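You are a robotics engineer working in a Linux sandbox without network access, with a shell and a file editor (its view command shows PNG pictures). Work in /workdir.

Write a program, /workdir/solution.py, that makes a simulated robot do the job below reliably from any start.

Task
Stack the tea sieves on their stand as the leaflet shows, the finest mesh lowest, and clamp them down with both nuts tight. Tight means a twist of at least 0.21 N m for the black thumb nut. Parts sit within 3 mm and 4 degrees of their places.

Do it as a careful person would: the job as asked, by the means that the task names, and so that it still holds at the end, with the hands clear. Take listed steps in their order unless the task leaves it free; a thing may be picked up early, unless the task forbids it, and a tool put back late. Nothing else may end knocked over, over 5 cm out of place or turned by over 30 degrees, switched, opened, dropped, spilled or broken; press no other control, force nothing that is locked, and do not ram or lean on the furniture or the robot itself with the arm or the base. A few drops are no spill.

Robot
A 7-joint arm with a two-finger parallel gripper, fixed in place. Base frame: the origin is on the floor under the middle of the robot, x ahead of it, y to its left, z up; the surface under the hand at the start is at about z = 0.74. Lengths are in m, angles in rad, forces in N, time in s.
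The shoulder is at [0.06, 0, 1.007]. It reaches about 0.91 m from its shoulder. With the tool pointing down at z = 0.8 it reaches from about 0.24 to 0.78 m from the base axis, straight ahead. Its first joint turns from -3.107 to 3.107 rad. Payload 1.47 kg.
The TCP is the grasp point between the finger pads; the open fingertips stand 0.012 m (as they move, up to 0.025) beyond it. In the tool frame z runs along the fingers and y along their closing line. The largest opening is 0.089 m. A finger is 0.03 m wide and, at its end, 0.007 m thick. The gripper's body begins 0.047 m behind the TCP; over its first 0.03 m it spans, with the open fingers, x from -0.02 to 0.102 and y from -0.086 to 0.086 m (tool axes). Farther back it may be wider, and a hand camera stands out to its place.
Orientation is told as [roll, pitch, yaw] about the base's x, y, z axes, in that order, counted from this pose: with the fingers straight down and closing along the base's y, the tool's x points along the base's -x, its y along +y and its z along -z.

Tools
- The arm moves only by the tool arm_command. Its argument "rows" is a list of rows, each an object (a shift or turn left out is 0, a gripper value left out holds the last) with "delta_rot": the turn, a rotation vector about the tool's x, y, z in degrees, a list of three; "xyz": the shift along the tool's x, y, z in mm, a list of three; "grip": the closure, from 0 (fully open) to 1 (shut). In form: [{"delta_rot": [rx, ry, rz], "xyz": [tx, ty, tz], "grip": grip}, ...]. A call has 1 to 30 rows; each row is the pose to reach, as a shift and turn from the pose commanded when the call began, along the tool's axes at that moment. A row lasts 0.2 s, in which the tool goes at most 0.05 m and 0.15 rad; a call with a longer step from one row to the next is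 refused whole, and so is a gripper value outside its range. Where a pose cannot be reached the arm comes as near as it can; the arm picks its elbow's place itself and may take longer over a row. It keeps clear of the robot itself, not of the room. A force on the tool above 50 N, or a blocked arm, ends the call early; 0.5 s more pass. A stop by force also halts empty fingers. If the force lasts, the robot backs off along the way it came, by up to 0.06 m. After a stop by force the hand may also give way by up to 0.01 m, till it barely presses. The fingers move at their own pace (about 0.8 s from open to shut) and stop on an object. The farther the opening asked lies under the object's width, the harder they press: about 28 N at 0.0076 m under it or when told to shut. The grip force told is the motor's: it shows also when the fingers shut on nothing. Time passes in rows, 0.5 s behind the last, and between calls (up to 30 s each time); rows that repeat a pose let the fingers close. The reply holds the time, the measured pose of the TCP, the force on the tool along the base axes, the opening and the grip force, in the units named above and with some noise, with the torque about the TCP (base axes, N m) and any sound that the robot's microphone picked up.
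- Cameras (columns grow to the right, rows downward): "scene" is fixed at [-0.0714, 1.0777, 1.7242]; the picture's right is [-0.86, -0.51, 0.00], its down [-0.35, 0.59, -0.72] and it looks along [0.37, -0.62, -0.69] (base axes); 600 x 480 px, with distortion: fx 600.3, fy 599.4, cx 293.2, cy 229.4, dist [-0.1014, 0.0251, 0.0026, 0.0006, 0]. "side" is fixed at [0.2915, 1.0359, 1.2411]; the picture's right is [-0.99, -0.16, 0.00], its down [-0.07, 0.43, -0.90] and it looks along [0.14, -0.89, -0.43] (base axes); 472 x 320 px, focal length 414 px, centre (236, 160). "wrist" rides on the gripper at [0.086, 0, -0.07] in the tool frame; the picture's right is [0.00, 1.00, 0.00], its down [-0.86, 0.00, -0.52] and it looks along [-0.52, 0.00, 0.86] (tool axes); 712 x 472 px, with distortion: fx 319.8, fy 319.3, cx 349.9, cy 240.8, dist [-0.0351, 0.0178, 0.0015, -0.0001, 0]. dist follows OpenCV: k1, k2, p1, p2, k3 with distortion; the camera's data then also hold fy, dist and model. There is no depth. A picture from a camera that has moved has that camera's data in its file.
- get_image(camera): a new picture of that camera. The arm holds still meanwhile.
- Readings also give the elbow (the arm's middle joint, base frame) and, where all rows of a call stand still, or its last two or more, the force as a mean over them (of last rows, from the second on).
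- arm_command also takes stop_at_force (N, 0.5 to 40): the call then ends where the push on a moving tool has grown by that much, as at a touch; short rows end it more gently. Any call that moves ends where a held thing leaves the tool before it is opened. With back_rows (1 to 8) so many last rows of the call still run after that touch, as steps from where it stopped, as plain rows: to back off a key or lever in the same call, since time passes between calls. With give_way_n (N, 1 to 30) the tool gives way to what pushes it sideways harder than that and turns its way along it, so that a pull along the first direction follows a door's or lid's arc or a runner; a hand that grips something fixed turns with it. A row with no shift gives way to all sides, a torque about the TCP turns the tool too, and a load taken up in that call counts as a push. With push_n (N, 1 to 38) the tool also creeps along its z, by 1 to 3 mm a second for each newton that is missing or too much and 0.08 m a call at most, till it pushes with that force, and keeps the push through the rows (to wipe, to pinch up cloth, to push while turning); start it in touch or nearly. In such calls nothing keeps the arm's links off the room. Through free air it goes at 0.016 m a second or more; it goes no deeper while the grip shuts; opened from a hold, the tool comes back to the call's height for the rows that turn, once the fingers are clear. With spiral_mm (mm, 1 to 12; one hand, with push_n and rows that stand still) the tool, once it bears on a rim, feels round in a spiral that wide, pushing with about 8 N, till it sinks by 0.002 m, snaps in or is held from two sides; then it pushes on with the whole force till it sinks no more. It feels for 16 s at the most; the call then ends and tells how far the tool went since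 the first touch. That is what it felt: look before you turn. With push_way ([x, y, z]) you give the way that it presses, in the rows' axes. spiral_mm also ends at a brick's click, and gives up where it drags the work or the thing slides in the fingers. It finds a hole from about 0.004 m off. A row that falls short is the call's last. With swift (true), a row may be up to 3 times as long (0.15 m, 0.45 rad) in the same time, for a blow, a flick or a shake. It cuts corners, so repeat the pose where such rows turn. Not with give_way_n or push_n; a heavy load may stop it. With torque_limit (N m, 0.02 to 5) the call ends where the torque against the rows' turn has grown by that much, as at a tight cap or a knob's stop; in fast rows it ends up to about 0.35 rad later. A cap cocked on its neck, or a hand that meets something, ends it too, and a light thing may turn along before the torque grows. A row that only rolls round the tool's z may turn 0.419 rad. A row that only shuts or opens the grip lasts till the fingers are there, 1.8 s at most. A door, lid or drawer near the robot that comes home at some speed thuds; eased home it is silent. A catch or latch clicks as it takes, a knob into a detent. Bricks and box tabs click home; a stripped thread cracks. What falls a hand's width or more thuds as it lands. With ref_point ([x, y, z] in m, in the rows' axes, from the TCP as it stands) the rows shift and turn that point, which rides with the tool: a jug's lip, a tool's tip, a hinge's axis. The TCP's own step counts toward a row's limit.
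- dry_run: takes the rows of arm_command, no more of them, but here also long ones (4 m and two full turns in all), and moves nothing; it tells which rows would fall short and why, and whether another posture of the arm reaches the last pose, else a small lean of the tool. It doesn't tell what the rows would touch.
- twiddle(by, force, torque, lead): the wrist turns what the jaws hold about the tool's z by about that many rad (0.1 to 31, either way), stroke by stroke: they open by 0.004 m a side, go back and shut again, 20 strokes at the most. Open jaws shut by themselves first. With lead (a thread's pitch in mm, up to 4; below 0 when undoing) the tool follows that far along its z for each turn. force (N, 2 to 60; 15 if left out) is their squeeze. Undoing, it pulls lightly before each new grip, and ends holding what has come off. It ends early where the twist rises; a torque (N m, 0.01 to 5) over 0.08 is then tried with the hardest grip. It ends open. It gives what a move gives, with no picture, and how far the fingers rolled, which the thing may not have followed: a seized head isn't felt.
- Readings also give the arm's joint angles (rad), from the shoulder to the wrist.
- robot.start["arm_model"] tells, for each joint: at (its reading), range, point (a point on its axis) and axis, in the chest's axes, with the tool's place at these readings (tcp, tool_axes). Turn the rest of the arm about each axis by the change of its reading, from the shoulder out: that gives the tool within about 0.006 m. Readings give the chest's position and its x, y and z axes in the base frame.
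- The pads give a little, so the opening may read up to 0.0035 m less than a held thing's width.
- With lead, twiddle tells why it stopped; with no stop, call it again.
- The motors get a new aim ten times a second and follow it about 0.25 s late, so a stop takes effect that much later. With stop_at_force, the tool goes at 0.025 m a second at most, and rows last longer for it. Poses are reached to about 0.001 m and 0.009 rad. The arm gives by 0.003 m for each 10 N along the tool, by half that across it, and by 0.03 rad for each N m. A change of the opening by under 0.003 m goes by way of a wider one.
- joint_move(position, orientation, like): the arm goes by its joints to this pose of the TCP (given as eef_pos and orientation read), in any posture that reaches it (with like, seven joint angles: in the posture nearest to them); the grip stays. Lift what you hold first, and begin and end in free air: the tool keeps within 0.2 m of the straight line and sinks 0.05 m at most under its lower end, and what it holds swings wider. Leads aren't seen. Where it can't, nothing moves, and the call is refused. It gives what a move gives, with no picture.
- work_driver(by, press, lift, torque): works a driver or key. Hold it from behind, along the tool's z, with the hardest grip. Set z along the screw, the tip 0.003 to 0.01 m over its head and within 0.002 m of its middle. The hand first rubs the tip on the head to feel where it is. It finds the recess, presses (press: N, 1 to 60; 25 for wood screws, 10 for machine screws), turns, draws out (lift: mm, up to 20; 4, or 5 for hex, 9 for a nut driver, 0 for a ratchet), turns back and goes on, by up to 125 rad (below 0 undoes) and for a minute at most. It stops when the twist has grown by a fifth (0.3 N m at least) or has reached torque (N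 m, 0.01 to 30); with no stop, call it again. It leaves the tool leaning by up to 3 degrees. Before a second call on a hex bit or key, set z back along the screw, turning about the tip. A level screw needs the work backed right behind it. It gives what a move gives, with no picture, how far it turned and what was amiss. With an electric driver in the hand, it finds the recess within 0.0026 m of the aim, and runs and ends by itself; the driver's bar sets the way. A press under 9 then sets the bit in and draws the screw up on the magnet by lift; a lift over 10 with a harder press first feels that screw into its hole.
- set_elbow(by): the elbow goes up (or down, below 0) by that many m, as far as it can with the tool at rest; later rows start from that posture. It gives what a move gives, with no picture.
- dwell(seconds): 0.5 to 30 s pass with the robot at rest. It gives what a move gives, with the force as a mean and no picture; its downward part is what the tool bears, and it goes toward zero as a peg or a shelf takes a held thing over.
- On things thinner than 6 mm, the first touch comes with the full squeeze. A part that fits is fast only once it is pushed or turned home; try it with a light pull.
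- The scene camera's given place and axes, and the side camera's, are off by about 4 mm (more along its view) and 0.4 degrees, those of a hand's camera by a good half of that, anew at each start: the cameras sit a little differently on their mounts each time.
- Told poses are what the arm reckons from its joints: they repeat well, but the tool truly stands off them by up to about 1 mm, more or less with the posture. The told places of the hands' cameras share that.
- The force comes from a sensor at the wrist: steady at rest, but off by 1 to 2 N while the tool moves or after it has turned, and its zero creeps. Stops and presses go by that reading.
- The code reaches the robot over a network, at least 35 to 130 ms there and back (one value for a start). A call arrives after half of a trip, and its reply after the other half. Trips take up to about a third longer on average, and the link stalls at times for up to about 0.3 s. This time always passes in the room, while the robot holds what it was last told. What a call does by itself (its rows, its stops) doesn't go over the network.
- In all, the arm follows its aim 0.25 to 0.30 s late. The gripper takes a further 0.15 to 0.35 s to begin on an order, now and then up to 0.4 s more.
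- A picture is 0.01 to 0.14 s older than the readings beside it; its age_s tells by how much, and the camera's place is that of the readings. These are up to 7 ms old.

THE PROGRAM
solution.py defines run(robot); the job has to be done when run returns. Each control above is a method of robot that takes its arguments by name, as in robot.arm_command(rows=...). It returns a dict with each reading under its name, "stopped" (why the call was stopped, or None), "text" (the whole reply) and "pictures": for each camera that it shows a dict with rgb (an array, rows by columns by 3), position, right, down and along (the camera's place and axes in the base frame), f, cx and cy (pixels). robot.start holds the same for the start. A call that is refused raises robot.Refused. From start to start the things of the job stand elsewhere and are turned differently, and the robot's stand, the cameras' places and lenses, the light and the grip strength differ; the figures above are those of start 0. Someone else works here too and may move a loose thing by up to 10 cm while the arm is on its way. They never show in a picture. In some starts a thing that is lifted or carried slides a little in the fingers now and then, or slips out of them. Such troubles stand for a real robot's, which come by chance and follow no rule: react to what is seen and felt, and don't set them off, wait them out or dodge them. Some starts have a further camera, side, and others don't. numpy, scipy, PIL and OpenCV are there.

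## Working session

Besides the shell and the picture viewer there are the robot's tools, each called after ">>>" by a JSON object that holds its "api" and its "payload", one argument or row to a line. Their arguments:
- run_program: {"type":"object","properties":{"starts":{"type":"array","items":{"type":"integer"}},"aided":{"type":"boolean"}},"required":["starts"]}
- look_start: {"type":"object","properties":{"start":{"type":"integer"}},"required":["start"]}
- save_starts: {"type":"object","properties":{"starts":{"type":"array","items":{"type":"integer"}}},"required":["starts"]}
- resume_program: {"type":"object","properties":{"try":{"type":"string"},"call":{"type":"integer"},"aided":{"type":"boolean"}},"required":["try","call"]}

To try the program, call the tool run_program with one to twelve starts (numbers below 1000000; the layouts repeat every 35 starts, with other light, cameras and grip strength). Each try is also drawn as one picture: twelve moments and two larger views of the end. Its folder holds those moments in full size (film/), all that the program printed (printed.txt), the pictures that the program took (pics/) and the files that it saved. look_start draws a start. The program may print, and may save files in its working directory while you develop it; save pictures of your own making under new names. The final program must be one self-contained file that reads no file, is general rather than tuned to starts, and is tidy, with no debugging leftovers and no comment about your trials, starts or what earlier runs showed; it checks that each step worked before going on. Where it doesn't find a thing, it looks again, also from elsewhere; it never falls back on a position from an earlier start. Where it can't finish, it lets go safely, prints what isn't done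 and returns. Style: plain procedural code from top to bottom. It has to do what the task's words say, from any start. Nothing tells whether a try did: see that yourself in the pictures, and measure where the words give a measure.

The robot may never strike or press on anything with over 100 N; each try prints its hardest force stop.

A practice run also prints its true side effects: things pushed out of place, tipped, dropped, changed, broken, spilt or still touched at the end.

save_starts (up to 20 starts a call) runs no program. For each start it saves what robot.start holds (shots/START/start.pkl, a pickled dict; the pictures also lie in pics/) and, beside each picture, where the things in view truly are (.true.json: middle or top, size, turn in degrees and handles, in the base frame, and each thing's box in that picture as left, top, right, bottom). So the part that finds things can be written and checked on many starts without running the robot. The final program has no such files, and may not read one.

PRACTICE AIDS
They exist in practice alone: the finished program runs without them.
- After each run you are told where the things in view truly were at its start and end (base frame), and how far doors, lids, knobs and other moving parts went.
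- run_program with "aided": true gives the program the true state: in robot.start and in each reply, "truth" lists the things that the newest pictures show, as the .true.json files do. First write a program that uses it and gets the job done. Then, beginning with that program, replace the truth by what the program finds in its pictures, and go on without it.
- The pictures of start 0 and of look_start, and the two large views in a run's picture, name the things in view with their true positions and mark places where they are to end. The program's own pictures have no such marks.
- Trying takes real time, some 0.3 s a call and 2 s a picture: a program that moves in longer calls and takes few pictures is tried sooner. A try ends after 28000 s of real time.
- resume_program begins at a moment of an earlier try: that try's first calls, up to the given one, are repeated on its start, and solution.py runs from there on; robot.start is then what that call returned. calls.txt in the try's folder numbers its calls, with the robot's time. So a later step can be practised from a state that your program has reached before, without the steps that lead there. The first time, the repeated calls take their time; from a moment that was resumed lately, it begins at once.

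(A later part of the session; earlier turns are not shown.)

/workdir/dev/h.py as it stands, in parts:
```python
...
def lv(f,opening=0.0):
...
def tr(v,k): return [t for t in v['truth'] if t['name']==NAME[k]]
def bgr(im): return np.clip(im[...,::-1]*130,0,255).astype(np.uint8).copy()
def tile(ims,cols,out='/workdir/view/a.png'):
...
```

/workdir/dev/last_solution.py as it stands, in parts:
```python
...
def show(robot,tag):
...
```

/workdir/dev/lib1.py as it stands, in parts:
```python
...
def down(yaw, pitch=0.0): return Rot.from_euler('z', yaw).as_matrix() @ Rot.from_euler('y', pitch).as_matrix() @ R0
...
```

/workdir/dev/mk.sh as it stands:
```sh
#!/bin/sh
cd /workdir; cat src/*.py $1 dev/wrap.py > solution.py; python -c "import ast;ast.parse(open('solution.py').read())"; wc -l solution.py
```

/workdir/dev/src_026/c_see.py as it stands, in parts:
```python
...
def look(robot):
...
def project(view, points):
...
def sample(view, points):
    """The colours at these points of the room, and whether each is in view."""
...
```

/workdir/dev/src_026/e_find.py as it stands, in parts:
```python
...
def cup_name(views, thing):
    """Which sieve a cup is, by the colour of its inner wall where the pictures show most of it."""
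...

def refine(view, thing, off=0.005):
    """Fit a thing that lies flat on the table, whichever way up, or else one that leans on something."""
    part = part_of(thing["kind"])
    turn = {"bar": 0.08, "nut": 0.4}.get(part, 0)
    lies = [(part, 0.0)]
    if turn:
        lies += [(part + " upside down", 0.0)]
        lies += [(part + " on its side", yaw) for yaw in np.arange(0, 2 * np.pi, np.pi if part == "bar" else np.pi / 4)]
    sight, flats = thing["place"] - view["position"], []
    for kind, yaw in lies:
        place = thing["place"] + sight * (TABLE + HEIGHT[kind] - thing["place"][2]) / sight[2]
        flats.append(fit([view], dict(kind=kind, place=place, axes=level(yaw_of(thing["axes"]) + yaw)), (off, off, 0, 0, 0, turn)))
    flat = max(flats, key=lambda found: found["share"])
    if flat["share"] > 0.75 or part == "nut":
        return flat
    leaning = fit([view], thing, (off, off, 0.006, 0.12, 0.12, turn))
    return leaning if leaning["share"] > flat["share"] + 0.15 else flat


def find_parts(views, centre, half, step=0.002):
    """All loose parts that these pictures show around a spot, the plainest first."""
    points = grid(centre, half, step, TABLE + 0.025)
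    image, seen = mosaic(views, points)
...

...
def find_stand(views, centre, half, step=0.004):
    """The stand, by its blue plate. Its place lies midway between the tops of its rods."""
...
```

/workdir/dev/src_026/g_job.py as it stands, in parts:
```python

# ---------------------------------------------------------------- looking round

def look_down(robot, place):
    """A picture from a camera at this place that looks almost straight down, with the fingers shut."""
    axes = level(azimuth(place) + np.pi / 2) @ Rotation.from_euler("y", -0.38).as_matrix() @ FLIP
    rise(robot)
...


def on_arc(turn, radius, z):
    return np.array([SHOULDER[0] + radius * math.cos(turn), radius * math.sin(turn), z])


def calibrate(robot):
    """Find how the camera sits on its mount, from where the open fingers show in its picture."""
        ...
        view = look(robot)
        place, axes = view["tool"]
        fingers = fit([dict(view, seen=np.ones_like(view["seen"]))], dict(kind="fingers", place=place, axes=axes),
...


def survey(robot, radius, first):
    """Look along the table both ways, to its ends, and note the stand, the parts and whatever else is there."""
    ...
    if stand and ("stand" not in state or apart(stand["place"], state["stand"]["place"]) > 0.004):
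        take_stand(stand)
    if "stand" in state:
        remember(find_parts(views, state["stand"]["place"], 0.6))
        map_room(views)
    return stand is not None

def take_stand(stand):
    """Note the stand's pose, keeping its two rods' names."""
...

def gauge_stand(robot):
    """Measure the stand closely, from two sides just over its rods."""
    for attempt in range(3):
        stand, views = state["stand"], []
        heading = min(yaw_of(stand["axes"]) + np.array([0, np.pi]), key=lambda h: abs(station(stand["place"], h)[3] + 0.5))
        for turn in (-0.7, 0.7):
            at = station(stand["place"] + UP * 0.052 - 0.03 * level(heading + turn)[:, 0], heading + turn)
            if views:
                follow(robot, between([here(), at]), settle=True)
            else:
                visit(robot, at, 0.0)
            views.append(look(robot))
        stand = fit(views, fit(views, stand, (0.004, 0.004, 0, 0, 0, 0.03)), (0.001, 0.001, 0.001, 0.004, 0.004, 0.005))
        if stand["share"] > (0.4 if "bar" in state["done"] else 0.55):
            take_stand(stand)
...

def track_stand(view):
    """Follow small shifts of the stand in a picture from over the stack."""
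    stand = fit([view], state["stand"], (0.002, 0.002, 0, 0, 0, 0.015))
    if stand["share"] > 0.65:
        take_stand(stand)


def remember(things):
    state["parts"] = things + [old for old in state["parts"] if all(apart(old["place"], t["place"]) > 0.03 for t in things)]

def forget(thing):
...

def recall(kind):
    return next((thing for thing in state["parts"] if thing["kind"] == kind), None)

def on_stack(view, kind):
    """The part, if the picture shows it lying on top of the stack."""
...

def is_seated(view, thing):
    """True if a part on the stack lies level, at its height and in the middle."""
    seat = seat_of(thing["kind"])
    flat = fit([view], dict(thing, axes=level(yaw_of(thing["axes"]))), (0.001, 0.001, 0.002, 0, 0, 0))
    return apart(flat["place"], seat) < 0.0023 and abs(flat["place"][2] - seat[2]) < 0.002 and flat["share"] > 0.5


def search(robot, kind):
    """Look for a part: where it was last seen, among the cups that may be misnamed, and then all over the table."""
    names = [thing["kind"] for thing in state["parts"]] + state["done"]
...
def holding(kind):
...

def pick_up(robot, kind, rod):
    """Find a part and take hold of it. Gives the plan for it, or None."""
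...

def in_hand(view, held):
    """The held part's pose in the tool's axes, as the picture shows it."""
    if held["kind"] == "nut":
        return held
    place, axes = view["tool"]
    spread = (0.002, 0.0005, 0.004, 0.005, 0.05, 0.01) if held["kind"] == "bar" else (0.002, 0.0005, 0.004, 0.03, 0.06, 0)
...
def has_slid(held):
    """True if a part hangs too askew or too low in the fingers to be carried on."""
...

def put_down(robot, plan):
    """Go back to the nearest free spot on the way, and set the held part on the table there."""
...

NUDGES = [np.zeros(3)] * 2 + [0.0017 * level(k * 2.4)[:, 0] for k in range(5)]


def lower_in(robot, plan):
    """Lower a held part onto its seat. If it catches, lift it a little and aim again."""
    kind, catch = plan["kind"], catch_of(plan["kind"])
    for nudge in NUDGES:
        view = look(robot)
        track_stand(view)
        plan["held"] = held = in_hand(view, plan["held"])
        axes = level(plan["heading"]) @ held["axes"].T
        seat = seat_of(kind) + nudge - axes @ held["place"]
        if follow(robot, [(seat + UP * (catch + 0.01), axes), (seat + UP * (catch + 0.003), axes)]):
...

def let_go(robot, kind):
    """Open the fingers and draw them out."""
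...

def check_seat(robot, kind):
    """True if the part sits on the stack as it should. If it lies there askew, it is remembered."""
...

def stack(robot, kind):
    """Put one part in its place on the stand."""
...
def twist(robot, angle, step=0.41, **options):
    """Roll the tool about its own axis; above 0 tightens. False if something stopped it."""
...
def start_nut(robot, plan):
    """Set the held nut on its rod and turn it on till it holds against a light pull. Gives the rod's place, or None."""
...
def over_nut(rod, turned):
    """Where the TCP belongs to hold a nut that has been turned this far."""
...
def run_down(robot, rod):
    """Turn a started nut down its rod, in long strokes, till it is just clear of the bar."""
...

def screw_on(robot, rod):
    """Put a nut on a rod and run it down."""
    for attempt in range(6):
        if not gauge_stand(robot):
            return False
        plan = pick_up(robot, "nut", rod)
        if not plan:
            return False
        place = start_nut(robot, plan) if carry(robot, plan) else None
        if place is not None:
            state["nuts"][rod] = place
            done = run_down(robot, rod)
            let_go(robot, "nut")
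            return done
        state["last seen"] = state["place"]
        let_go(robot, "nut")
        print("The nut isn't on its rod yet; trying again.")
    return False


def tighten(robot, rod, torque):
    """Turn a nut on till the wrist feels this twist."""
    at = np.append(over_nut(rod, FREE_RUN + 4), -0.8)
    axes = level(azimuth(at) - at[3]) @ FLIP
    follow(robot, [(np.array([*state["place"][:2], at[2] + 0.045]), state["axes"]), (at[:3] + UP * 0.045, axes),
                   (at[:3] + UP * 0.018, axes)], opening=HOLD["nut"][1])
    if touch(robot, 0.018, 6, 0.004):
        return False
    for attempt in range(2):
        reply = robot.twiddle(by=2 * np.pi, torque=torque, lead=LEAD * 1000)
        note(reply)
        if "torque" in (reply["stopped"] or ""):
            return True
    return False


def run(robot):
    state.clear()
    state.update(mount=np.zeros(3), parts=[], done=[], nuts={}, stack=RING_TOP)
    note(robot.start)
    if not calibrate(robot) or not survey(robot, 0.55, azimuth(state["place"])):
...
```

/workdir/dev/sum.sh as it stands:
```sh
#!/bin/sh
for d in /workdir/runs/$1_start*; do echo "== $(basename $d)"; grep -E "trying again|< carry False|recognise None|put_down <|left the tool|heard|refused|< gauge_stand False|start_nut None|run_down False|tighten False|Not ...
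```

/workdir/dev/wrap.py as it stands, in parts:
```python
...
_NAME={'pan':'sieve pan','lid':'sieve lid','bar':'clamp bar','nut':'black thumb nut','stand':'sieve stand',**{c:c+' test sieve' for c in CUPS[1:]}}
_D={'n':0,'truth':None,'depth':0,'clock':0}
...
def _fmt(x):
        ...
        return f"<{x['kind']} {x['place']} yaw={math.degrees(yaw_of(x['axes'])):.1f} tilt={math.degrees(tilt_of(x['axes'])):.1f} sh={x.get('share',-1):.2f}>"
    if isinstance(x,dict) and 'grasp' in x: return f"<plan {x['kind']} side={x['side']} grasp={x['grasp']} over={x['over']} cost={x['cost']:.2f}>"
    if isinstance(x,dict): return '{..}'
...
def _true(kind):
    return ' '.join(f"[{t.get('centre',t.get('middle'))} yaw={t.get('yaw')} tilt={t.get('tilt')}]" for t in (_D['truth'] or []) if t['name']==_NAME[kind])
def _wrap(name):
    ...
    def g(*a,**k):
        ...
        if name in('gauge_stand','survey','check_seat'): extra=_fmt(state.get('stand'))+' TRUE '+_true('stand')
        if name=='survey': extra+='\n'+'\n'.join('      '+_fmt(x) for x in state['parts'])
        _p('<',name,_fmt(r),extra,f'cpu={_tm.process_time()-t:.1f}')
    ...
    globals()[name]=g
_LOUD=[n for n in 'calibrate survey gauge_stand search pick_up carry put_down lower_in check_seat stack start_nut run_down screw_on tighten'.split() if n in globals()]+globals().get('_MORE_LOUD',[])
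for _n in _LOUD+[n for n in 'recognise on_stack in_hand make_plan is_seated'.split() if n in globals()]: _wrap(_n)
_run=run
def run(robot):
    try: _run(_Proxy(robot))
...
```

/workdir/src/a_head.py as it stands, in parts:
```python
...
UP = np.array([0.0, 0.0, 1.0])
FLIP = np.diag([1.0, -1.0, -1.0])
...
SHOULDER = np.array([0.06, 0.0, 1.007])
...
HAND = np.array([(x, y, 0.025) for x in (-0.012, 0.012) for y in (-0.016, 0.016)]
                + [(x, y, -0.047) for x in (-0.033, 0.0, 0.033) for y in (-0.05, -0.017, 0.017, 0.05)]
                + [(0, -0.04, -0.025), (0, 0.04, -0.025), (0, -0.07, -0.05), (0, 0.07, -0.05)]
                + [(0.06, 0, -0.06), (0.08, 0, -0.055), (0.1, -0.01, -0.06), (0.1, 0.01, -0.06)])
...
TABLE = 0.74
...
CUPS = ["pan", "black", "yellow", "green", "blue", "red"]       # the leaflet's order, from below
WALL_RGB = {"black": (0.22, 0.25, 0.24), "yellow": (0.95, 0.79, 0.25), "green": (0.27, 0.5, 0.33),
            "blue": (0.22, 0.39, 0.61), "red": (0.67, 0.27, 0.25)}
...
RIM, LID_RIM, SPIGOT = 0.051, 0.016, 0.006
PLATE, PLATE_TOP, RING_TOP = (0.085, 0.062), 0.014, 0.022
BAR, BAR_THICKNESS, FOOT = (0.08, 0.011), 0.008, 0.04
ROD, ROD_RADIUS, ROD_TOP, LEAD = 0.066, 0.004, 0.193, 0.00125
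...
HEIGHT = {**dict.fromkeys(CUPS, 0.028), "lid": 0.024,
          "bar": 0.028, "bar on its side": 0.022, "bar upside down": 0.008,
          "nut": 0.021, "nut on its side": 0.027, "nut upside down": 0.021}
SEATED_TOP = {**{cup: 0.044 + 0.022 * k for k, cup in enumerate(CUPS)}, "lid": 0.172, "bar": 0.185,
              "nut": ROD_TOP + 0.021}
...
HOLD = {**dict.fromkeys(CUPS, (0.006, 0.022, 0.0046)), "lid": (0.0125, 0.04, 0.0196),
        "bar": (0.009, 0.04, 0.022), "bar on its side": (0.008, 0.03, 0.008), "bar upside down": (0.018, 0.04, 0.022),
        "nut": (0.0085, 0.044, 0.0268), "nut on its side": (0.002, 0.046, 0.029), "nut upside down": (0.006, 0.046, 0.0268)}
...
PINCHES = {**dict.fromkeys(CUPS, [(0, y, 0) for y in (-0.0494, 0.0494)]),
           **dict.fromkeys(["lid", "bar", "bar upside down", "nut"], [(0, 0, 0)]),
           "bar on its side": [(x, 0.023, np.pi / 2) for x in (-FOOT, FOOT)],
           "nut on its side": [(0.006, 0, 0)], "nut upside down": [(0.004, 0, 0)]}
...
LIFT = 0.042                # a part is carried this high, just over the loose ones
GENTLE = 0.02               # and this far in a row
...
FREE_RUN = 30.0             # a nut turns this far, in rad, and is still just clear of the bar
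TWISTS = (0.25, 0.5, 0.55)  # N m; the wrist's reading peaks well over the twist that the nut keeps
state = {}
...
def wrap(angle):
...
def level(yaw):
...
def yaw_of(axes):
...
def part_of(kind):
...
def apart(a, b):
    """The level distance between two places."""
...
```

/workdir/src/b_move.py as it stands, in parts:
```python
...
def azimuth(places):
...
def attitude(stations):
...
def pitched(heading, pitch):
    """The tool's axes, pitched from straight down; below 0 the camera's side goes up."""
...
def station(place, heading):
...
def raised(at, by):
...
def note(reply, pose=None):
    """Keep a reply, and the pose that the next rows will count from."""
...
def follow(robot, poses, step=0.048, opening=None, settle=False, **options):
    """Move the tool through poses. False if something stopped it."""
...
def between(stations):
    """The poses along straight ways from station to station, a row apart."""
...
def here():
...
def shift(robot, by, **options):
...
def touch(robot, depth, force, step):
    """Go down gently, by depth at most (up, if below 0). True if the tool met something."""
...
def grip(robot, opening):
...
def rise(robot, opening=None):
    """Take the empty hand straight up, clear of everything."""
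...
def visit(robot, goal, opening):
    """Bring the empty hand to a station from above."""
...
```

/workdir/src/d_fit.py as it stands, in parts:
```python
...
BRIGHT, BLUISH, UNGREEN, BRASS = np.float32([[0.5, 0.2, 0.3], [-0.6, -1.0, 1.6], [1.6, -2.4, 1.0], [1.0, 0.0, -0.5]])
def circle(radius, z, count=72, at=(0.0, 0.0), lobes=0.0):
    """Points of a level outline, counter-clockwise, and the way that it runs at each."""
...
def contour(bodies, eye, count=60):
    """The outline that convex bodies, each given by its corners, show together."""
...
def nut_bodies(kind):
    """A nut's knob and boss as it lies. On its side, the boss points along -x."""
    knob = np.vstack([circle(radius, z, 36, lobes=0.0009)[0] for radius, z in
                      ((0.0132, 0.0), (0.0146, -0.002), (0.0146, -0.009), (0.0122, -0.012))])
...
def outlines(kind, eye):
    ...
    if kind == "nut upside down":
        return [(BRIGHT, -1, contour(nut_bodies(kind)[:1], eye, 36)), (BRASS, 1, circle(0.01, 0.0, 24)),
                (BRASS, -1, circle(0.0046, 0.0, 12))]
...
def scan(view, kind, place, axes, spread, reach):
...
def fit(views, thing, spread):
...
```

```bash
cd /workdir && python - <<'EOF'
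p='src/g_job.py'; s=open(p).read()
def sub(a,b,new):
    global s
    i=s.index(a); j=s.index(b,i) if b else len(s)
    s=s[:i]+new+s[j:]
s=s.replace('axes = level(azimuth(place) + np.pi / 2) @ Rotation.from_euler("y", -0.38).as_matrix() @ FLIP','axes = pitched(azimuth(place) + np.pi / 2, -0.38)')
sub('def on_arc','def calibrate','')
sub('def gauge_stand','        stand = fit(views, fit(views','''def gauge_stand(robot):
    """Measure the stand closely, from two opposite sides just over its rods."""
    for attempt in range(3):
        stand, views = state["stand"], []
        first = min(yaw_of(stand["axes"]) + np.array([-0.7, 0.7, np.pi - 0.7, np.pi + 0.7]),
                    key=lambda heading: abs(station(stand["place"], heading)[3] - np.pi / 2))
        for heading in (first, first + np.pi):
            at = station(stand["place"] + UP * 0.052 - 0.03 * level(heading)[:, 0], heading)
            if views:
                follow(robot, between([here(), at]), settle=True)
            else:
                visit(robot, at, 0.0)
            views.append(look(robot))
''')
sub('def track_stand','def remember','''def track_stand(view):
    """Follow small shifts of the stand in a picture from over the stack. False if it isn't there."""
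    stand = fit([view], state["stand"], (0.002, 0.002, 0, 0, 0, 0.015))
    if stand["share"] > 0.65:
        take_stand(stand)
    return stand["share"] > 0.3


''')
sub('def recall','def on_stack','''def recall(part):
    return next((thing for thing in state["parts"] if part_of(thing["kind"]) == part), None)


''')
sub('def is_seated','def search','''def is_seated(view, thing):
    """True if a part on the stack lies level, all the way down and in the middle. The bar has its rods for that."""
    seat = seat_of(thing["kind"])
    flat = fit([view], dict(thing, axes=level(yaw_of(thing["axes"]))), (0.001, 0.001, 0.002, 0, 0, 0))
    centred = thing["kind"] == "bar" or apart(flat["place"], seat) < 0.0023
    return centred and flat["place"][2] - seat[2] < 0.002 and flat["share"] > 0.5


''')
sub('def search','# ------------------------------------------------','''def search(robot, part):
    """Look for a part: where it was last seen, among the cups that may be misnamed, and then all over the table."""
    names = [thing["kind"] for thing in state["parts"]] + state["done"]
    spots = [state.pop("last seen")] if "last seen" in state else []
    spots += [t["place"] for t in state["parts"] if part in CUPS and t["kind"] in CUPS and names.count(t["kind"]) > 1]
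    for spot in spots:
        radius = np.clip(apart(spot, SHOULDER), 0.36, 0.6)
        view = look_down(robot, on_arc(azimuth(spot) + 0.05 / radius, radius, TABLE + 0.42))
        remember(find_parts([view], spot, 0.35))
        if recall(part):
            return recall(part)
    for radius, turn in ((0.55, 0.2), (0.42, 0.0)):
        survey(robot, radius, azimuth(state["stand"]["place"]) + turn)
        if recall(part):
            return recall(part)
    return None


def recognise(view, thing):
    """A part as a close picture shows it now, or None."""
    part = part_of(thing["kind"])
    if is_on_stack(thing):
        return on_stack(view, part)
    found = refine(view, thing)
    if found["share"] > 0.7 and (part not in CUPS or cup_name([view], found) == part):
        return found
    near = find_parts([view], thing["place"], 0.18)
    remember([other for other in near if part_of(other["kind"]) != part])
    return min((t for t in near if part_of(t["kind"]) == part), key=lambda t: apart(t["place"], thing["place"]), default=None)


''')
sub('def pick_up','def in_hand','''def pick_up(robot, part, rod):
    """Find a part and take hold of it. Gives the plan for it, or None."""
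    for attempt in range(6):
        thing = recall(part) or search(robot, part)
        plan = thing and make_plan(thing, rod)
        if not plan:
            return None
        kind = thing["kind"]
        arrived = visit(robot, hover_of(plan["grasp"]), HOLD[kind][1])
        found = recognise(look(robot), thing)
        forget(thing)
        if not found:
            continue
        remember([found])
        grasp = grasp_of(found, azimuth(plan["grasp"]) - plan["grasp"][3], plan["pinch"])
        if not arrived or found["kind"] != kind or length_of(grasp - plan["grasp"]) > (0.07 if part == "nut" else 0.025):
            continue
        axes = attitude(grasp)
        if follow(robot, [(grasp[:3] - 0.026 * axes[:, 2], axes)]):
            follow(robot, [(grasp[:3], axes)], step=0.004, stop_at_force=6)
        if np.linalg.norm(state["place"] - grasp[:3]) < 0.004:
            grip(robot, 0.0)
            if holding(kind):
                forget(found)
                return dict(plan, grasp=grasp)
            grip(robot, HOLD[kind][1])
    return None


''')
sub('def in_hand','    place, axes = view["tool"]','''def in_hand(view, held):
    """The held part's pose in the tool's axes, as the picture shows it. A nut is too small to show."""
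    if held["kind"] not in CUPS + ["lid", "bar"]:
        return held
''')
sub('def put_down','NUDGES =','''def set_down(robot, held):
    lowest = (state["place"] + underside(held) @ state["axes"].T)[:, 2].min()
    touch(robot, lowest - TABLE + 0.003, 5, 0.003)


def take_back(robot, plan):
    """Go back along the carry to the nearest free spot, and set the held part on the table there."""
    held, maps, end = plan["held"], heights(None), plan["end"]
    if state["place"][2] > end[2] + 0.01 and apart(state["place"], end) > 0.01:
        high = raised(end, state["place"][2] - end[2])
        follow(robot, between([here(), high, end]), step=GENTLE)
    nearest = apart(plan["route"], state["place"]).argmin()
    way = between([here(), *plan["route"][:nearest + 1][::-1]])
    for count, (place, axes) in enumerate([(state["place"], state["axes"])] + way):
        spots = place + np.vstack([underside(held), HAND[:4]]) @ axes.T
        if maps[0][cells(spots)].max() == 0 and not state["off table"][cells(spots.mean(0))]:
            break
    follow(robot, way[:count], step=GENTLE)
    set_down(robot, held)


def tip_over(robot, heading):
    """Give the held part a quarter turn, with the camera's side going up, and set it down."""
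    place, axes = state["place"], pitched(heading, -1.33)
    if follow(robot, [(place, axes), (np.array([*place[:2], TABLE + 0.042]), axes)], step=GENTLE, settle=True):
        touch(robot, 0.025, 5, 0.002)


def roll_over(robot, heading):
    """Turn over the bar that the hand has set down feet up: stand it on one end, then lay it down the other way."""
    ahead, pads, reach, first, last = level(heading)[:, 0], np.array([0.009, 0, 0.0205]), 0.138, 0.44, -1.36

    def pose(spot, height, pitch):
        return np.array([*spot[:2], TABLE + height]) - pitched(heading, pitch) @ pads, pitched(heading, pitch)

    pinch = state["place"] + (reach - BAR[0]) * ahead
    grip(robot, 0.036)
    follow(robot, [(state["place"] + UP * 0.04, state["axes"]), pose(pinch, 0.0365, first)])
    touch(robot, 0.03, 5, 0.003)
    grip(robot, 0.0)
    swing_up = [pose(pinch, 0.0185 + reach * math.sin(min(first - pitch, np.pi / 2)), pitch) for pitch in np.linspace(first, last, 16)]
    if not (holding("bar") and follow(robot, swing_up, settle=True) and holding("bar")):
        return
    touch(robot, 0.03, 4, 0.002)
    leans = np.linspace(first - last - np.pi / 2, np.pi / 2, 14)
    foot = state["place"] + state["axes"] @ pads + reach * math.sin(leans[0]) * ahead
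    tops = np.maximum(reach * np.cos(leans) + 0.004 * np.sin(leans), (reach - 0.036) * np.cos(leans) + 0.024 * np.sin(leans))
    follow(robot, [pose(foot - reach * math.sin(lean) * ahead, top, pitch)
                   for lean, top, pitch in zip(leans, tops, np.linspace(last, 0, 14))][1:], settle=True)


def turn_over(robot, plan):
    """Set a part down on the open table, turning it toward upright if its pinch allows that."""
    kind, heading = plan["kind"], plan["heading"]
    if plan["pinch"] not in PINCHES[kind]:
        set_down(robot, plan["held"])
    elif kind == "bar upside down":
        set_down(robot, plan["held"])
        roll_over(robot, heading)
    else:
        tip_over(robot, heading)


def carry(robot, plan):
    """Carry a part low over the table, and raise it beside the stand. True if it is then held over its seat."""
    kind, end = plan["kind"], plan["end"]
    if plan["route"] is None:
        return shift(robot, UP * 0.012, settle=True) and holding(kind)
    moved = follow(robot, between([plan["grasp"], raised(plan["grasp"], LIFT), *plan["route"][1:]]), step=GENTLE, settle=True)
    if not holding(kind):
        return False
    plan["held"] = in_hand(look(robot), plan["held"])
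    if not moved or has_slid(plan["held"]):
        take_back(robot, plan)
        return False
    if plan["over"] is None:
        turn_over(robot, plan)
        return False
    over = raised(plan["over"], max(0.0, underside(plan["held"])[:, 2].max() - HOLD[kind][0] - HEIGHT[kind]))
    return follow(robot, between([end, raised(end, over[2] - end[2]), over]), settle=True) and holding(kind)


''')
sub('def lower_in','        plan["held"] = held','''def lower_in(robot, plan):
    """Lower a held part onto its seat. If it catches, lift it a little and aim again."""
    kind, catch = plan["kind"], catch_of(plan["kind"])
    for nudge in NUDGES:
        view = look(robot)
        if not track_stand(view) and plan["route"] is not None:
            state["gauged"] = False
            return take_back(robot, plan)
''')
sub('def let_go','def check_seat','''def let_go(robot, plan):
    """Open the fingers and draw them out."""
    state["last seen"] = state["place"] + state["axes"] @ plan["held"]["place"]
    grip(robot, 0.018 if plan["kind"] in CUPS else HOLD[plan["kind"]][1])
    shift(robot, UP * 0.05, settle=True)


''')
sub('def stack(','# -----------------------------------------------','''def stack(robot, part):
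    """Put one part in its place on the stand."""
    for attempt in range(10):
        plan = (state["gauged"] or gauge_stand(robot)) and pick_up(robot, part, 0)
        if not plan:
            return False
        if carry(robot, plan):
            lower_in(robot, plan)
        let_go(robot, plan)
        if apart(state["last seen"], state["stand"]["place"]) < 0.1 and check_seat(robot, part):
            state["stack"] = min(SEATED_TOP[part], SEATED_TOP["red"] + SPIGOT)
            del state["last seen"]
            return True
        print(f"The {part} isn't in its place yet; trying again.")
    return False


''')
s=s.replace('''            take_stand(stand)
            return True
        stand = find_stand(views''','''            take_stand(stand)
            state["gauged"] = True
            return True
        stand = find_stand(views''')
sub('def screw_on',None,'''def screw_on(robot, rod):
    """Put a nut on a rod and run it down."""
    state["gauged"] = False
    for attempt in range(10):
        plan = (state["gauged"] or gauge_stand(robot)) and pick_up(robot, "nut", rod)
        if not plan:
            return False
        if carry(robot, plan):
            place = start_nut(robot, plan)
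            if place is not None:
                state["nuts"][rod] = place
                done = run_down(robot, rod)
                let_go(robot, plan)
                del state["last seen"]
                return done
            state["gauged"] = False
            if holding("nut"):
                shift(robot, UP * 0.012)
                take_back(robot, plan)
        let_go(robot, plan)
        print("The nut isn't on its rod yet; trying again.")
    return False


def tighten(robot, rod, torque):
    """Turn a nut on till the wrist feels this twist."""
    at = np.append(over_nut(rod, FREE_RUN + 4), -0.8)
    over = raised(at, 0.045)
    follow(robot, between([here(), raised(here(), over[2] - state["place"][2]), over])
           + [(at[:3] + UP * 0.018, level(azimuth(at) - at[3]) @ FLIP)], opening=HOLD["nut"][1])
    if touch(robot, 0.018, 6, 0.004):
        return False
    for attempt in range(2):
        reply = robot.twiddle(by=2 * np.pi, torque=torque, lead=LEAD * 1000)
        note(reply)
        if "torque" in (reply["stopped"] or ""):
            return True
    return False


# ---------------------------------------------------------------- the job

def assemble(robot):
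    """Do the steps in their order, as far as they work, and note each one that is done."""
    if not calibrate(robot):
        return
    if not survey(robot, 0.55, azimuth(state["place"])) and not survey(robot, 0.42, 0.2):
        return
    for part in CUPS + ["lid", "bar"]:
        state["gauged"] &= part != "bar"
        if not stack(robot, part):
            return
        state["done"].append(part)
    for rod, step in ((-1, "first nut"), (1, "second nut")):
        if not screw_on(robot, rod):
            return
        state["done"].append(step)
    for torque in TWISTS:
        tight = [tighten(robot, rod, torque) or tighten(robot, rod, torque) for rod in (1, -1)]
    if all(tight):
        state["done"].append("tightening")


def run(robot):
    state.clear()
    state.update(mount=np.zeros(3), parts=[], done=[], nuts={}, stack=RING_TOP, gauged=False)
    note(robot.start)
    try:
        assemble(robot)
    except robot.Refused as refusal:
        print("The robot refused a call:", refusal)
        if state["reply"]["gripper_width"] > 0.002 and state["reply"]["grip_force"] > 5:
            touch(robot, state["place"][2] - TABLE - 0.025, 5, 0.004)
            grip(robot, state["reply"]["gripper_width"] + 0.015)
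    rise(robot)
    left = [step for step in STEPS if step not in state["done"]]
    print("Not done: " + ", ".join(left) if left else "The sieves are stacked and clamped.")
''')
open(p,'w').write(s)
p='src/a_head.py'; s=open(p).read()
s=s.replace('''WALL_RGB = ''','''STEPS = CUPS + ["lid", "bar", "first nut", "second nut", "tightening"]
WALL_RGB = ''',1)
open(p,'w').write(s)
p='dev/wrap.py'; s=open(p).read()
s=s.replace("t['name']==_NAME[kind])","t['name']==_NAME[part_of(kind)])")
s=s.replace("side={x['side']} grasp={x['grasp']} over={x['over']}","pinch={np.round(x['pinch'],3)} grasp={x['grasp']} end={x['end']} seat={x['over'] is not None}")
s=s.replace("carry put_down lower_in","carry take_back turn_over lower_in")
s=s.replace("make_plan is_seated'","make_plan is_seated track_stand'")
s=s.replace("        if name=='survey':","        if name=='track_stand': extra='share=%.2f '%_D.get('share',-1)+_fmt(state['stand'])+' TRUE '+_true('stand')\n        if name=='survey':")
s=s.replace("_run=run\n","_fit=fit\ndef fit(*a):\n    r=_fit(*a); _D['share']=r['share']; return r\n_run=run\n")
open(p,'w').write(s)
EOF
sed -i 's/put_down </take_back <|> turn_over/' dev/sum.sh; dev/mk.sh; python -m pyflakes solution.py 2>&1 | head
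cat > dev/t38.py <<'EOF'
# shares of each lie for the nut pictures
from h import *
for f in sys.argv[1:]:
    v=lv(f)
    for t in [t for t in tr(v,'nut') if t['centre'][2]<0.9]:
        c=np.array(t['centre']); out=[]
        if not sample(v,c[None])[1][0]: continue
        for kind,yaws in (('nut',[0]),('nut upside down',[0]),('nut on its side',np.arange(8)*np.pi/4)):
            s=c+UP*0.01-v['position']; pl=c+UP*0.01+s*(TABLE+HEIGHT[kind]-c[2]-0.01)/s[2]
            r=max((fit([v],dict(kind=kind,place=pl,axes=level(y)),(.005,.005,0,0,0,.4)) for y in yaws),key=lambda r:r['share']); out.append(round(r['share'],2))
        print(f[5:],'tilt',t['tilt'],'dist %.2f'%np.linalg.norm(v['position']-c),'elev %.0f'%np.degrees(np.arctan2(v['position'][2]-c[2],apart(v['position'],c))),out)
EOF
cd /workdir; python dev/t38.py runs/020_start0/v*.pkl; ls runs/015_start0/v4*.pkl
```

```text
1366 solution.py
python3.13: No module named pyflakes
020_start0/v005.pkl tilt 180 dist 0.35 elev 83 [1.0, 1.0, 0.57]
020_start0/v006.pkl tilt 180 dist 0.35 elev 83 [1.0, 1.0, 0.58]
020_start0/v010.pkl tilt 180 dist 0.16 elev 65 [0.38, 0.85, 0.47]
020_start0/v023.pkl tilt 0 dist 0.17 elev 59 [0.82, 0.33, 0.6]
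020_start0/v036.pkl tilt 90 dist 0.16 elev 68 [0.47, 0.24, 0.61]
runs/015_start0/v401.pkl
runs/015_start0/v403.pkl
runs/015_start0/v406.pkl
runs/015_start0/v408.pkl
runs/015_start0/v410.pkl
runs/015_start0/v412.pkl
runs/015_start0/v414.pkl
runs/015_start0/v416.pkl
runs/015_start0/v418.pkl
runs/015_start0/v421.pkl
runs/015_start0/v423.pkl
runs/015_start0/v426.pkl
runs/015_start0/v428.pkl
runs/015_start0/v430.pkl
runs/015_start0/v432.pkl
runs/015_start0/v434.pkl
runs/015_start0/v436.pkl
runs/015_start0/v438.pkl
runs/015_start0/v441.pkl
runs/015_start0/v451.pkl
runs/015_start0/v453.pkl
runs/015_start0/v455.pkl
runs/015_start0/v457.pkl
runs/015_start0/v459.pkl
runs/015_start0/v461.pkl
runs/015_start0/v463.pkl
runs/015_start0/v465.pkl
runs/015_start0/v467.pkl
runs/015_start0/v469.pkl
runs/015_start0/v471.pkl
runs/015_start0/v473.pkl
runs/015_start0/v475.pkl
runs/015_start0/v477.pkl
runs/015_start0/v479.pkl
```

```bash
cd /workdir; (timeout 500 python dev/t38.py runs/015_start0/v4[5-7]*.pkl runs/018_start{2,4,5,8,9}/v*.pkl > /tmp/a.txt); wc -l /tmp/a.txt; grep -v "tilt 0 " /tmp/a.txt; python - <<'EOF'
import re,numpy as np
R=[(float(re.search(r'dist (\S+)',l)[1]),eval(l[l.index('['):]),l) for l in open('/tmp/a.txt') if 'tilt 0 ' in l]
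for lo,hi in((0,0.2),(0.2,0.45),(0.45,0.6)):
    A=np.array([r[1] for r in R if lo<=r[0]<hi]); print(lo,hi,len(A),np.percentile(A,[0,10,50,90,100],axis=0).T)
for d,a,l in R:
    if d<0.55 and (a[1]>0.7 or a[2]>a[0]) : print(l,end='')
EOF
```

```text
188 /tmp/a.txt
015_start0/v453.pkl tilt 180 dist 0.63 elev 44 [0.6, 0.94, 0.61]
015_start0/v455.pkl tilt 180 dist 0.74 elev 37 [0.67, 0.88, 0.68]
015_start0/v459.pkl tilt 180 dist 0.54 elev 54 [0.7, 0.86, 0.63]
015_start0/v461.pkl tilt 180 dist 0.49 elev 64 [0.77, 0.88, 0.64]
015_start0/v463.pkl tilt 180 dist 0.49 elev 63 [0.63, 0.85, 0.64]
015_start0/v465.pkl tilt 180 dist 0.55 elev 53 [0.54, 0.88, 0.74]
015_start0/v467.pkl tilt 180 dist 0.53 elev 56 [0.65, 0.86, 0.57]
015_start0/v469.pkl tilt 180 dist 0.62 elev 46 [0.59, 0.93, 0.64]
015_start0/v471.pkl tilt 180 dist 0.70 elev 39 [0.6, 0.9, 0.67]
015_start0/v473.pkl tilt 180 dist 0.47 elev 70 [0.48, 0.88, 0.62]
015_start0/v475.pkl tilt 180 dist 0.45 elev 81 [1.0, 1.0, 0.62]
015_start0/v477.pkl tilt 180 dist 0.47 elev 68 [0.67, 0.86, 0.56]
0 0.2 13 [[0.69  0.736 0.83  0.88  0.92 ]
 [0.17  0.172 0.21  0.264 0.28 ]
 [0.37  0.374 0.49  0.546 0.59 ]]
0.2 0.45 70 [[0.7   0.796 0.935 1.    1.   ]
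 [0.    0.17  0.25  0.46  0.5  ]
 [0.49  0.54  0.7   0.853 1.   ]]
0.45 0.6 79 [[0.63  0.888 0.97  1.    1.   ]
 [0.14  0.25  0.39  0.5   0.58 ]
 [0.39  0.59  0.84  0.97  1.   ]]
018_start4/v025.pkl tilt 0 dist 0.26 elev 36 [0.85, 0.0, 0.92]
018_start5/v019.pkl tilt 0 dist 0.53 elev 35 [0.98, 0.56, 1.0]
018_start5/v025.pkl tilt 0 dist 0.29 elev 33 [0.95, 0.41, 1.0]
018_start5/v137.pkl tilt 0 dist 0.53 elev 35 [0.94, 0.34, 1.0]
018_start8/v117.pkl tilt 0 dist 0.29 elev 33 [0.84, 0.26, 0.88]
018_start9/v017.pkl tilt 0 dist 0.48 elev 40 [0.96, 0.32, 0.99]
018_start9/v226.pkl tilt 0 dist 0.48 elev 40 [0.64, 0.36, 0.68]
```

```bash
cd /workdir; python dev/t37.py 2 runs/020_start0/v036.pkl:nut:50 runs/020_start0/v023.pkl:nut:50; ls runs/020_start0/*.pkl; python - <<'EOF'
import cv2
im=cv2.imread('/workdir/view/a.png'); cv2.imwrite('/workdir/view/a.png',cv2.resize(im,None,fx=1.5,fy=1.5))
EOF
```

```text
runs/020_start0/v036.pkl [0.522, -0.214, 0.753] -26.0 90 0.86s [('nut on its side', array([ 0.5206, -0.2178,  0.767 ]), -116, 0.6)]
runs/020_start0/v023.pkl [0.504, -0.241, 0.75] 18.0 0 0.56s []
   refine nut [ 0.5041 -0.2412  0.761 ] 0.8181818181818182
runs/020_start0/v002.pkl
runs/020_start0/v005.pkl
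runs/020_start0/v006.pkl
runs/020_start0/v010.pkl
runs/020_start0/v015.pkl
runs/020_start0/v017.pkl
runs/020_start0/v019.pkl
runs/020_start0/v021.pkl
runs/020_start0/v023.pkl
runs/020_start0/v027.pkl
runs/020_start0/v030.pkl
runs/020_start0/v032.pkl
runs/020_start0/v034.pkl
runs/020_start0/v036.pkl
```

View /workdir/view/a.png

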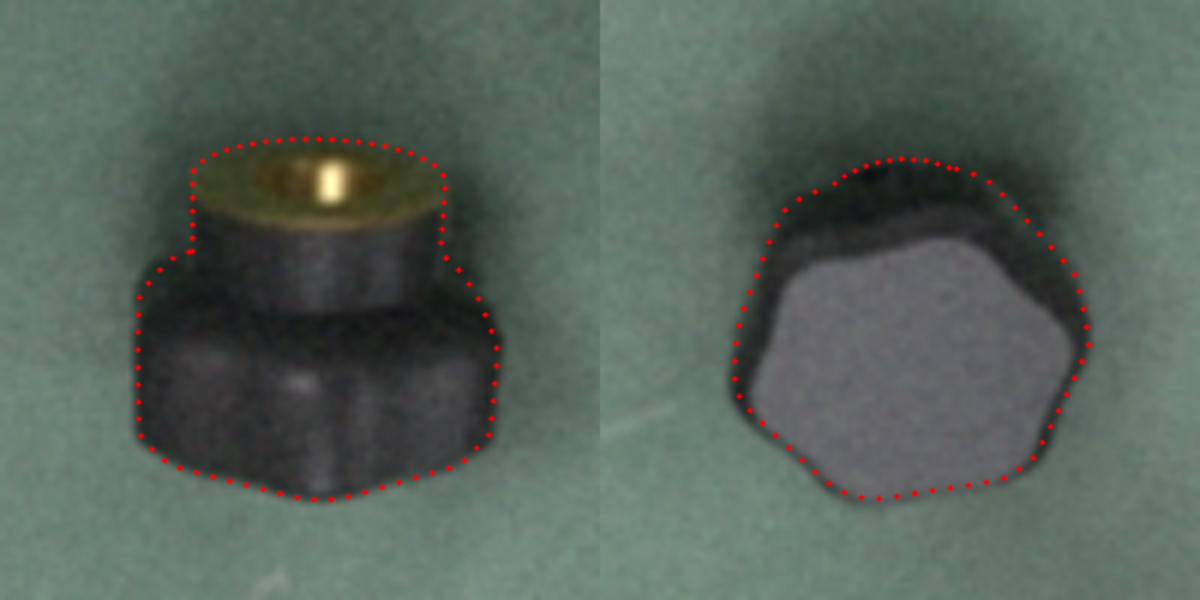

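```bash
cd /workdir; cat > dev/t39.py <<'EOF'
import h
from h import *
import re
src=open('/workdir/src/d_fit.py').read()
files=['runs/020_start0/v010.pkl','runs/020_start0/v023.pkl','runs/020_start0/v036.pkl']+[f'runs/{l.split()[0]}' for l in open('/tmp/a.txt') if 'tilt 0 ' in l and float(re.search(r'dist (\S+)',l)[1])<0.2]
V=[lv(f) for f in files]
for W,lobes,rad in [((.5,.2,.3),.0009,0.0146),((-.3,1.4,-.1),.0009,0.0146),((-.3,1.4,-.1),0.0,0.0146),((-.8,2.4,-.5),0.0,0.0146),((-.8,2.4,-.5),0.0,0.0143),((-.3,2.4,-1.0),0.0,0.0143)]:
    s=src.replace('(BRIGHT, -1, contour(','(np.float32(%s), -1, contour('%(W,)).replace('lobes=0.0009','lobes=0.0009 if kind!="nut on its side" else %f'%lobes).replace('0.0146',str(rad))
    exec(s,h.__dict__)
    O=[];E=[]
    for v in V:
        t=min([t for t in tr(v,'nut') if t['centre'][2]<0.9],key=lambda t:np.linalg.norm(t['centre']-v['position'])); c=np.array(t['centre']); out=[]
        for kind,yaws in (('nut',[0]),('nut upside down',[0]),('nut on its side',np.arange(8)*np.pi/4)):
            s=c+UP*0.01-v['position']; pl=c+UP*0.01+s*(TABLE+HEIGHT[kind]-c[2]-0.01)/s[2]
            r=max((h.fit([v],dict(kind=kind,place=pl,axes=level(y)),(.005,.005,0,0,0,.4)) for y in yaws),key=lambda r:r['share']); out.append(round(r['share'],2))
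            if kind=='nut' and t['tilt']==0: E.append([*((r['place']-c)@v['tool'][1])[:2]*1e3,np.degrees(wrap(6*(yaw_of(r['axes'])-np.radians(t['yaw'])))/6)])
        O.append(out)
    O=np.array(O); print(W,lobes,rad,O[:3].tolist(),O[3:].min(0),O[3:].mean(0).round(2),O[3:].max(0),np.mean(E,0).round(2),np.std(E,0).round(2))
EOF
python dev/t39.py
```

```text
(0.5, 0.2, 0.3) 0.0009 0.0146 [[0.38, 0.85, 0.47], [0.82, 0.33, 0.6], [0.47, 0.24, 0.61]] [0.69 0.17 0.37] [0.83 0.21 0.46] [0.92 0.27 0.55] [ 0.37 -0.07  0.14] [0.47 0.7  1.33]
(-0.3, 1.4, -0.1) 0.0009 0.0146 [[0.37, 0.85, 0.51], [0.82, 0.33, 0.57], [0.53, 0.22, 0.65]] [0.81 0.17 0.38] [0.89 0.23 0.48] [0.97 0.26 0.55] [ 0.35 -0.07  0.  ] [0.5  0.69 1.  ]
(-0.3, 1.4, -0.1) 0.0 0.0146 [[0.37, 0.85, 0.51], [0.82, 0.33, 0.69], [0.53, 0.22, 0.58]] [0.81 0.17 0.36] [0.89 0.23 0.47] [0.97 0.26 0.53] [ 0.35 -0.07  0.  ] [0.5  0.69 1.  ]
(-0.8, 2.4, -0.5) 0.0 0.0146 [[0.67, 0.85, 0.56], [0.82, 0.37, 0.66], [0.53, 0.25, 0.59]] [0.87 0.17 0.37] [0.91 0.22 0.48] [0.97 0.26 0.55] [ 0.32 -0.07 -0.05] [0.51 0.69 0.96]
(-0.8, 2.4, -0.5) 0.0 0.0143 [[0.4, 0.76, 0.5], [0.73, 0.3, 0.62], [0.53, 0.25, 0.53]] [0.53 0.15 0.35] [0.73 0.2  0.45] [0.87 0.24 0.52] [ 0.4  -0.15 -0.38] [0.58 0.75 0.95]
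(-0.3, 2.4, -1.0) 0.0 0.0143 [[0.32, 0.76, 0.51], [0.73, 0.3, 0.6], [0.45, 0.22, 0.45]] [0.53 0.15 0.35] [0.73 0.21 0.45] [0.87 0.24 0.53] [ 0.4  -0.15 -0.4 ] [0.57 0.76 0.97]
```

```bash
cd /workdir; sed -i 's/^BRIGHT, BLUISH, UNGREEN, BRASS = .*/BRIGHT, BLUISH, UNGREEN = np.float32([[0.5, 0.2, 0.3], [-0.6, -1.0, 1.6], [1.6, -2.4, 1.0]])\nGREEN, BRASS = np.float32([[-0.6, 2.0, -0.3], [1.0, 0.0, -0.5]])/; s/(BRIGHT, -1, contour(/(GREEN, -1, contour(/' src/d_fit.py; cat > dev/t40.py <<'EOF'
from h import *
ims=[]
for f in sys.argv[1:]:
    f,kind=f.split(':'); kind={'s':'nut on its side','u':'nut upside down','n':'nut'}[kind]
    v=lv(f); t=min([t for t in tr(v,'nut') if t['centre'][2]<0.9],key=lambda t:np.linalg.norm(t['centre']-v['position'])); c=np.array(t['centre'])
    s=c+UP*0.01-v['position']; pl=c+UP*0.01+s*(TABLE+HEIGHT[kind]-c[2]-0.01)/s[2]
    x=max((fit([v],dict(kind=kind,place=pl,axes=level(y)),(.005,.005,0,0,0,.4)) for y in np.arange(8)*np.pi/4),key=lambda r:r['share'])
    a,_=scan(v,kind,x['place'],x['axes'],np.zeros(6),10); off=a.argmax(1)-10
    print(f,x['share'],x['place'],c); print(off); 
    r=45; im=bgr(v['img']*1.5); u=project(v,c[None])[0].astype(int); s=300/r
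    im=cv2.copyMakeBorder(im,r,r,r,r,0)[u[1]:u[1]+2*r,u[0]:u[0]+2*r]; im=cv2.resize(im,(600,600),interpolation=cv2.INTER_CUBIC)
    P=np.vstack([p for w,_,(p,_) in outlines(x['kind'],(v['position']-x['place'])@x['axes'])])
    for q,o in zip((project(v,x['place']+P@x['axes'].T)-u+r+.5)*s-.5,off): cv2.circle(im,(int(q[0]*16),int(q[1]*16)),40,(0,255,0) if abs(o)<3.5 else (0,0,255) if o>0 else (255,0,0),-1,cv2.LINE_AA,4)
    ims.append(im)
tile(ims,2)
EOF
python dev/t40.py runs/020_start0/v036.pkl:s runs/020_start0/v010.pkl:u
```

```text
runs/020_start0/v036.pkl 0.6708860759493671 [ 0.5205 -0.2177  0.767 ] [ 0.522 -0.214  0.753]
[  1   1   1   1   0   0   1   1   1   1   3   3   3   3   2   3   3   4   4   3   7   9 -10   9   2   3   3   1   0   0   1   1   1   1   1   1   1  -1   0   1   1   0   0   0   1   1  10   5   0
   0   0   0   0   0   1  10   3   6   8   9  10  10  10   5   4   9  10  10  10   1   0  -1  10  -2  -2  10  10  10  10]
runs/020_start0/v010.pkl 0.8611111111111112 [ 0.3631 -0.1734  0.761 ] [ 0.363 -0.174  0.75 ]
[  3   3   2   2   2  -2  -1   1   1   2   0  -1   1   1   1   1  -1   0   1   1   2   3   3   2   6   7  10 -10 -10 -10 -10  10   7   5   3   3  -1  -1   0  -1  -1  -1  -1  -1  -1  -1  -1  -1  -1
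   0  -1  -1   0   0  -1  -1  -1  -1  -1  -1   2   2   2   2   2   1   1   1   1   1   2   2]
```

View /workdir/view/a.png

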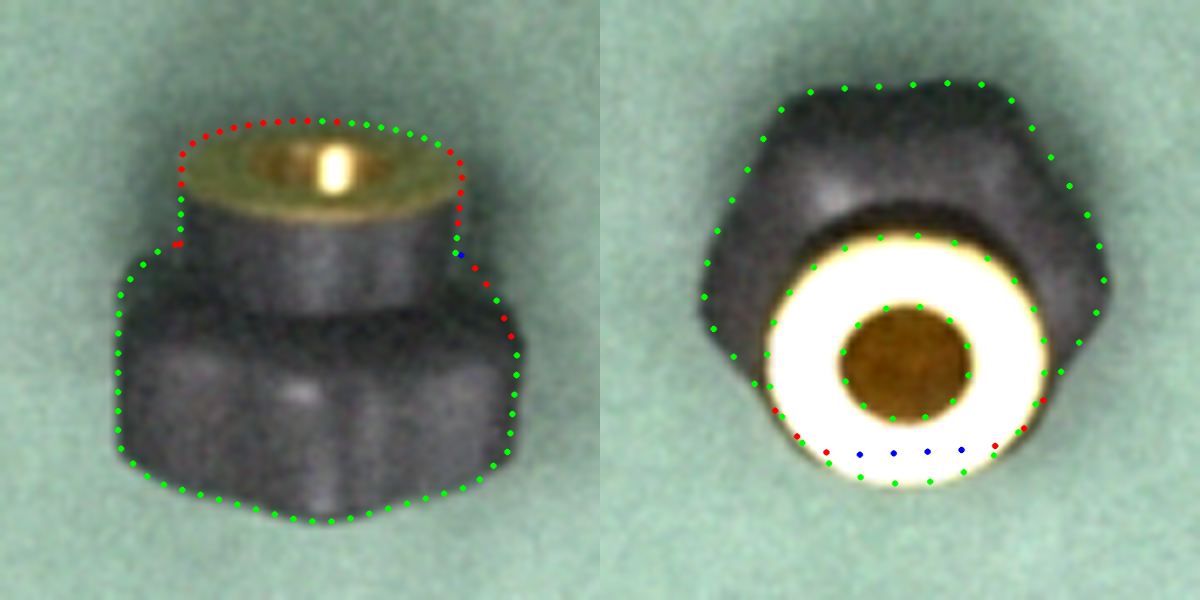

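```bash
cd /workdir; python - <<'EOF'
p='src/e_find.py'; s=open(p).read()
i=s.index('def refine'); j=s.index('def find_parts')
s=s[:i]+'''def refine(view, thing, off=0.005):
    """Fit a thing that lies flat on the table, whichever way up, or else one that leans on something."""
    part = part_of(thing["kind"])
    turn = {"bar": 0.08, "nut": 0.4}.get(part, 0)
    lies = [(part, 0.0)]
    if turn:
        sides = np.arange(0, 2 * np.pi, np.pi if part == "bar" else np.pi / 4)
        lies = [(part + " upside down", 0.0)] + lies + [(part + " on its side", yaw) for yaw in sides]
    sight, flats = thing["place"] - view["position"], []
    for kind, yaw in lies:
        place = thing["place"] + sight * (TABLE + HEIGHT[kind] - thing["place"][2]) / sight[2]
        flats.append(fit([view], dict(kind=kind, place=place, axes=level(yaw_of(thing["axes"]) + yaw)), (off, off, 0, 0, 0, turn)))
        if flats[-1]["share"] > 0.75 and not kind.endswith("side"):
            return flats[-1]
    flat = max(flats, key=lambda found: found["share"])
    if flat["share"] > 0.75 or part == "nut":
        return flat
    leaning = fit([view], thing, (off, off, 0.006, 0.12, 0.12, turn))
    return leaning if leaning["share"] > flat["share"] + 0.15 else flat


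'''+s[j:]
open(p,'w').write(s)
EOF
timeout 550 python dev/t7.py
```

```text
1 0.97 stand 0.98 [-1.  0.] -1 1.0 10.1 ['FALSE bar on its side [0.46 0.56] 0.57']
7 0.90 stand 0.90 [-3.  0.] 0 0.8 15.4 ['FALSE bar on its side [0.8  0.48] 0.61', 'FALSE bar on its side [0.72 0.12] 0.58']
   h green ['FALSE bar on its side [0.71 0.37] 0.56']
   h bar ['MISS bar']
8 1.00 stand 0.90 [-2. -0.] 0 0.7 8.6 []
9 1.00 stand 0.95 [-1.  1.] 0 0.8 8.5 ['FALSE bar on its side [0.67 0.63] 0.66', 'FALSE bar on its side [0.32 0.89] 0.57']
12 0.89 stand 0.68 [1. 0.] 0 1.1 13.6 ['FALSE bar on its side [0.87 0.03] 0.63', 'FALSE bar on its side [0.87 0.46] 0.62']
   h bar ['MISS bar']
16 0.96 stand 0.71 [-3. -1.] 0 0.9 9.8 ['blue d5.6 s0.78 t8', 'FALSE bar on its side [0.7 0.6] 0.62', 'FALSE bar on its side [0.63 0.24] 0.58']
18 0.97 stand 0.77 [-2.  1.] 0 0.7 7.7 ['FALSE bar on its side [ 0.56 -0.32] 0.65']
   h green ['FALSE bar on its side [ 0.71 -0.12] 0.60']
19 0.99 stand 0.93 [-1.  0.] 0 0.9 11.5 []
22 0.99 stand 0.97 [-0. -1.] 0 1.0 7.5 ['FALSE bar on its side [0.6  0.74] 0.70', 'FALSE bar on its side [0.27 0.84] 0.59', 'FALSE bar on its side [0.23 0.95] 0.57']
28 0.99 stand 0.93 [-1. -0.] 0 0.7 16.5 ['FALSE bar on its side [0.81 0.4 ] 0.62', 'FALSE bar on its side [0.75 0.04] 0.58']
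30 1.00 stand 0.81 [2. 2.] 0 0.9 6.7 ['WRONG yellow->pan', 'FALSE bar on its side [ 0.66 -0.34] 0.58']
31 1.00 stand 0.95 [-0. -0.] 0 0.7 6.0 ['WRONG red->black', 'FALSE bar on its side [0.21 0.75] 0.61', 'FALSE bar on its side [0.46 0.47] 0.59']
   h green ['FALSE bar on its side [0.25 0.62] 0.56']
pan [ 0.24 -0.12] [0.45 0.73]
black [ 0.   -0.09] [0.67 0.69]
green [ 0.13 -0.04] [0.58 0.6 ]
blue [-0.09 -0.23] [0.69 0.83]
lid [-0.3  -0.15] [0.5  0.58]
bar [ 0.26 -0.71] [0.59 0.8 ]
nut [-0.55 -0.23] [0.62 0.59]
```

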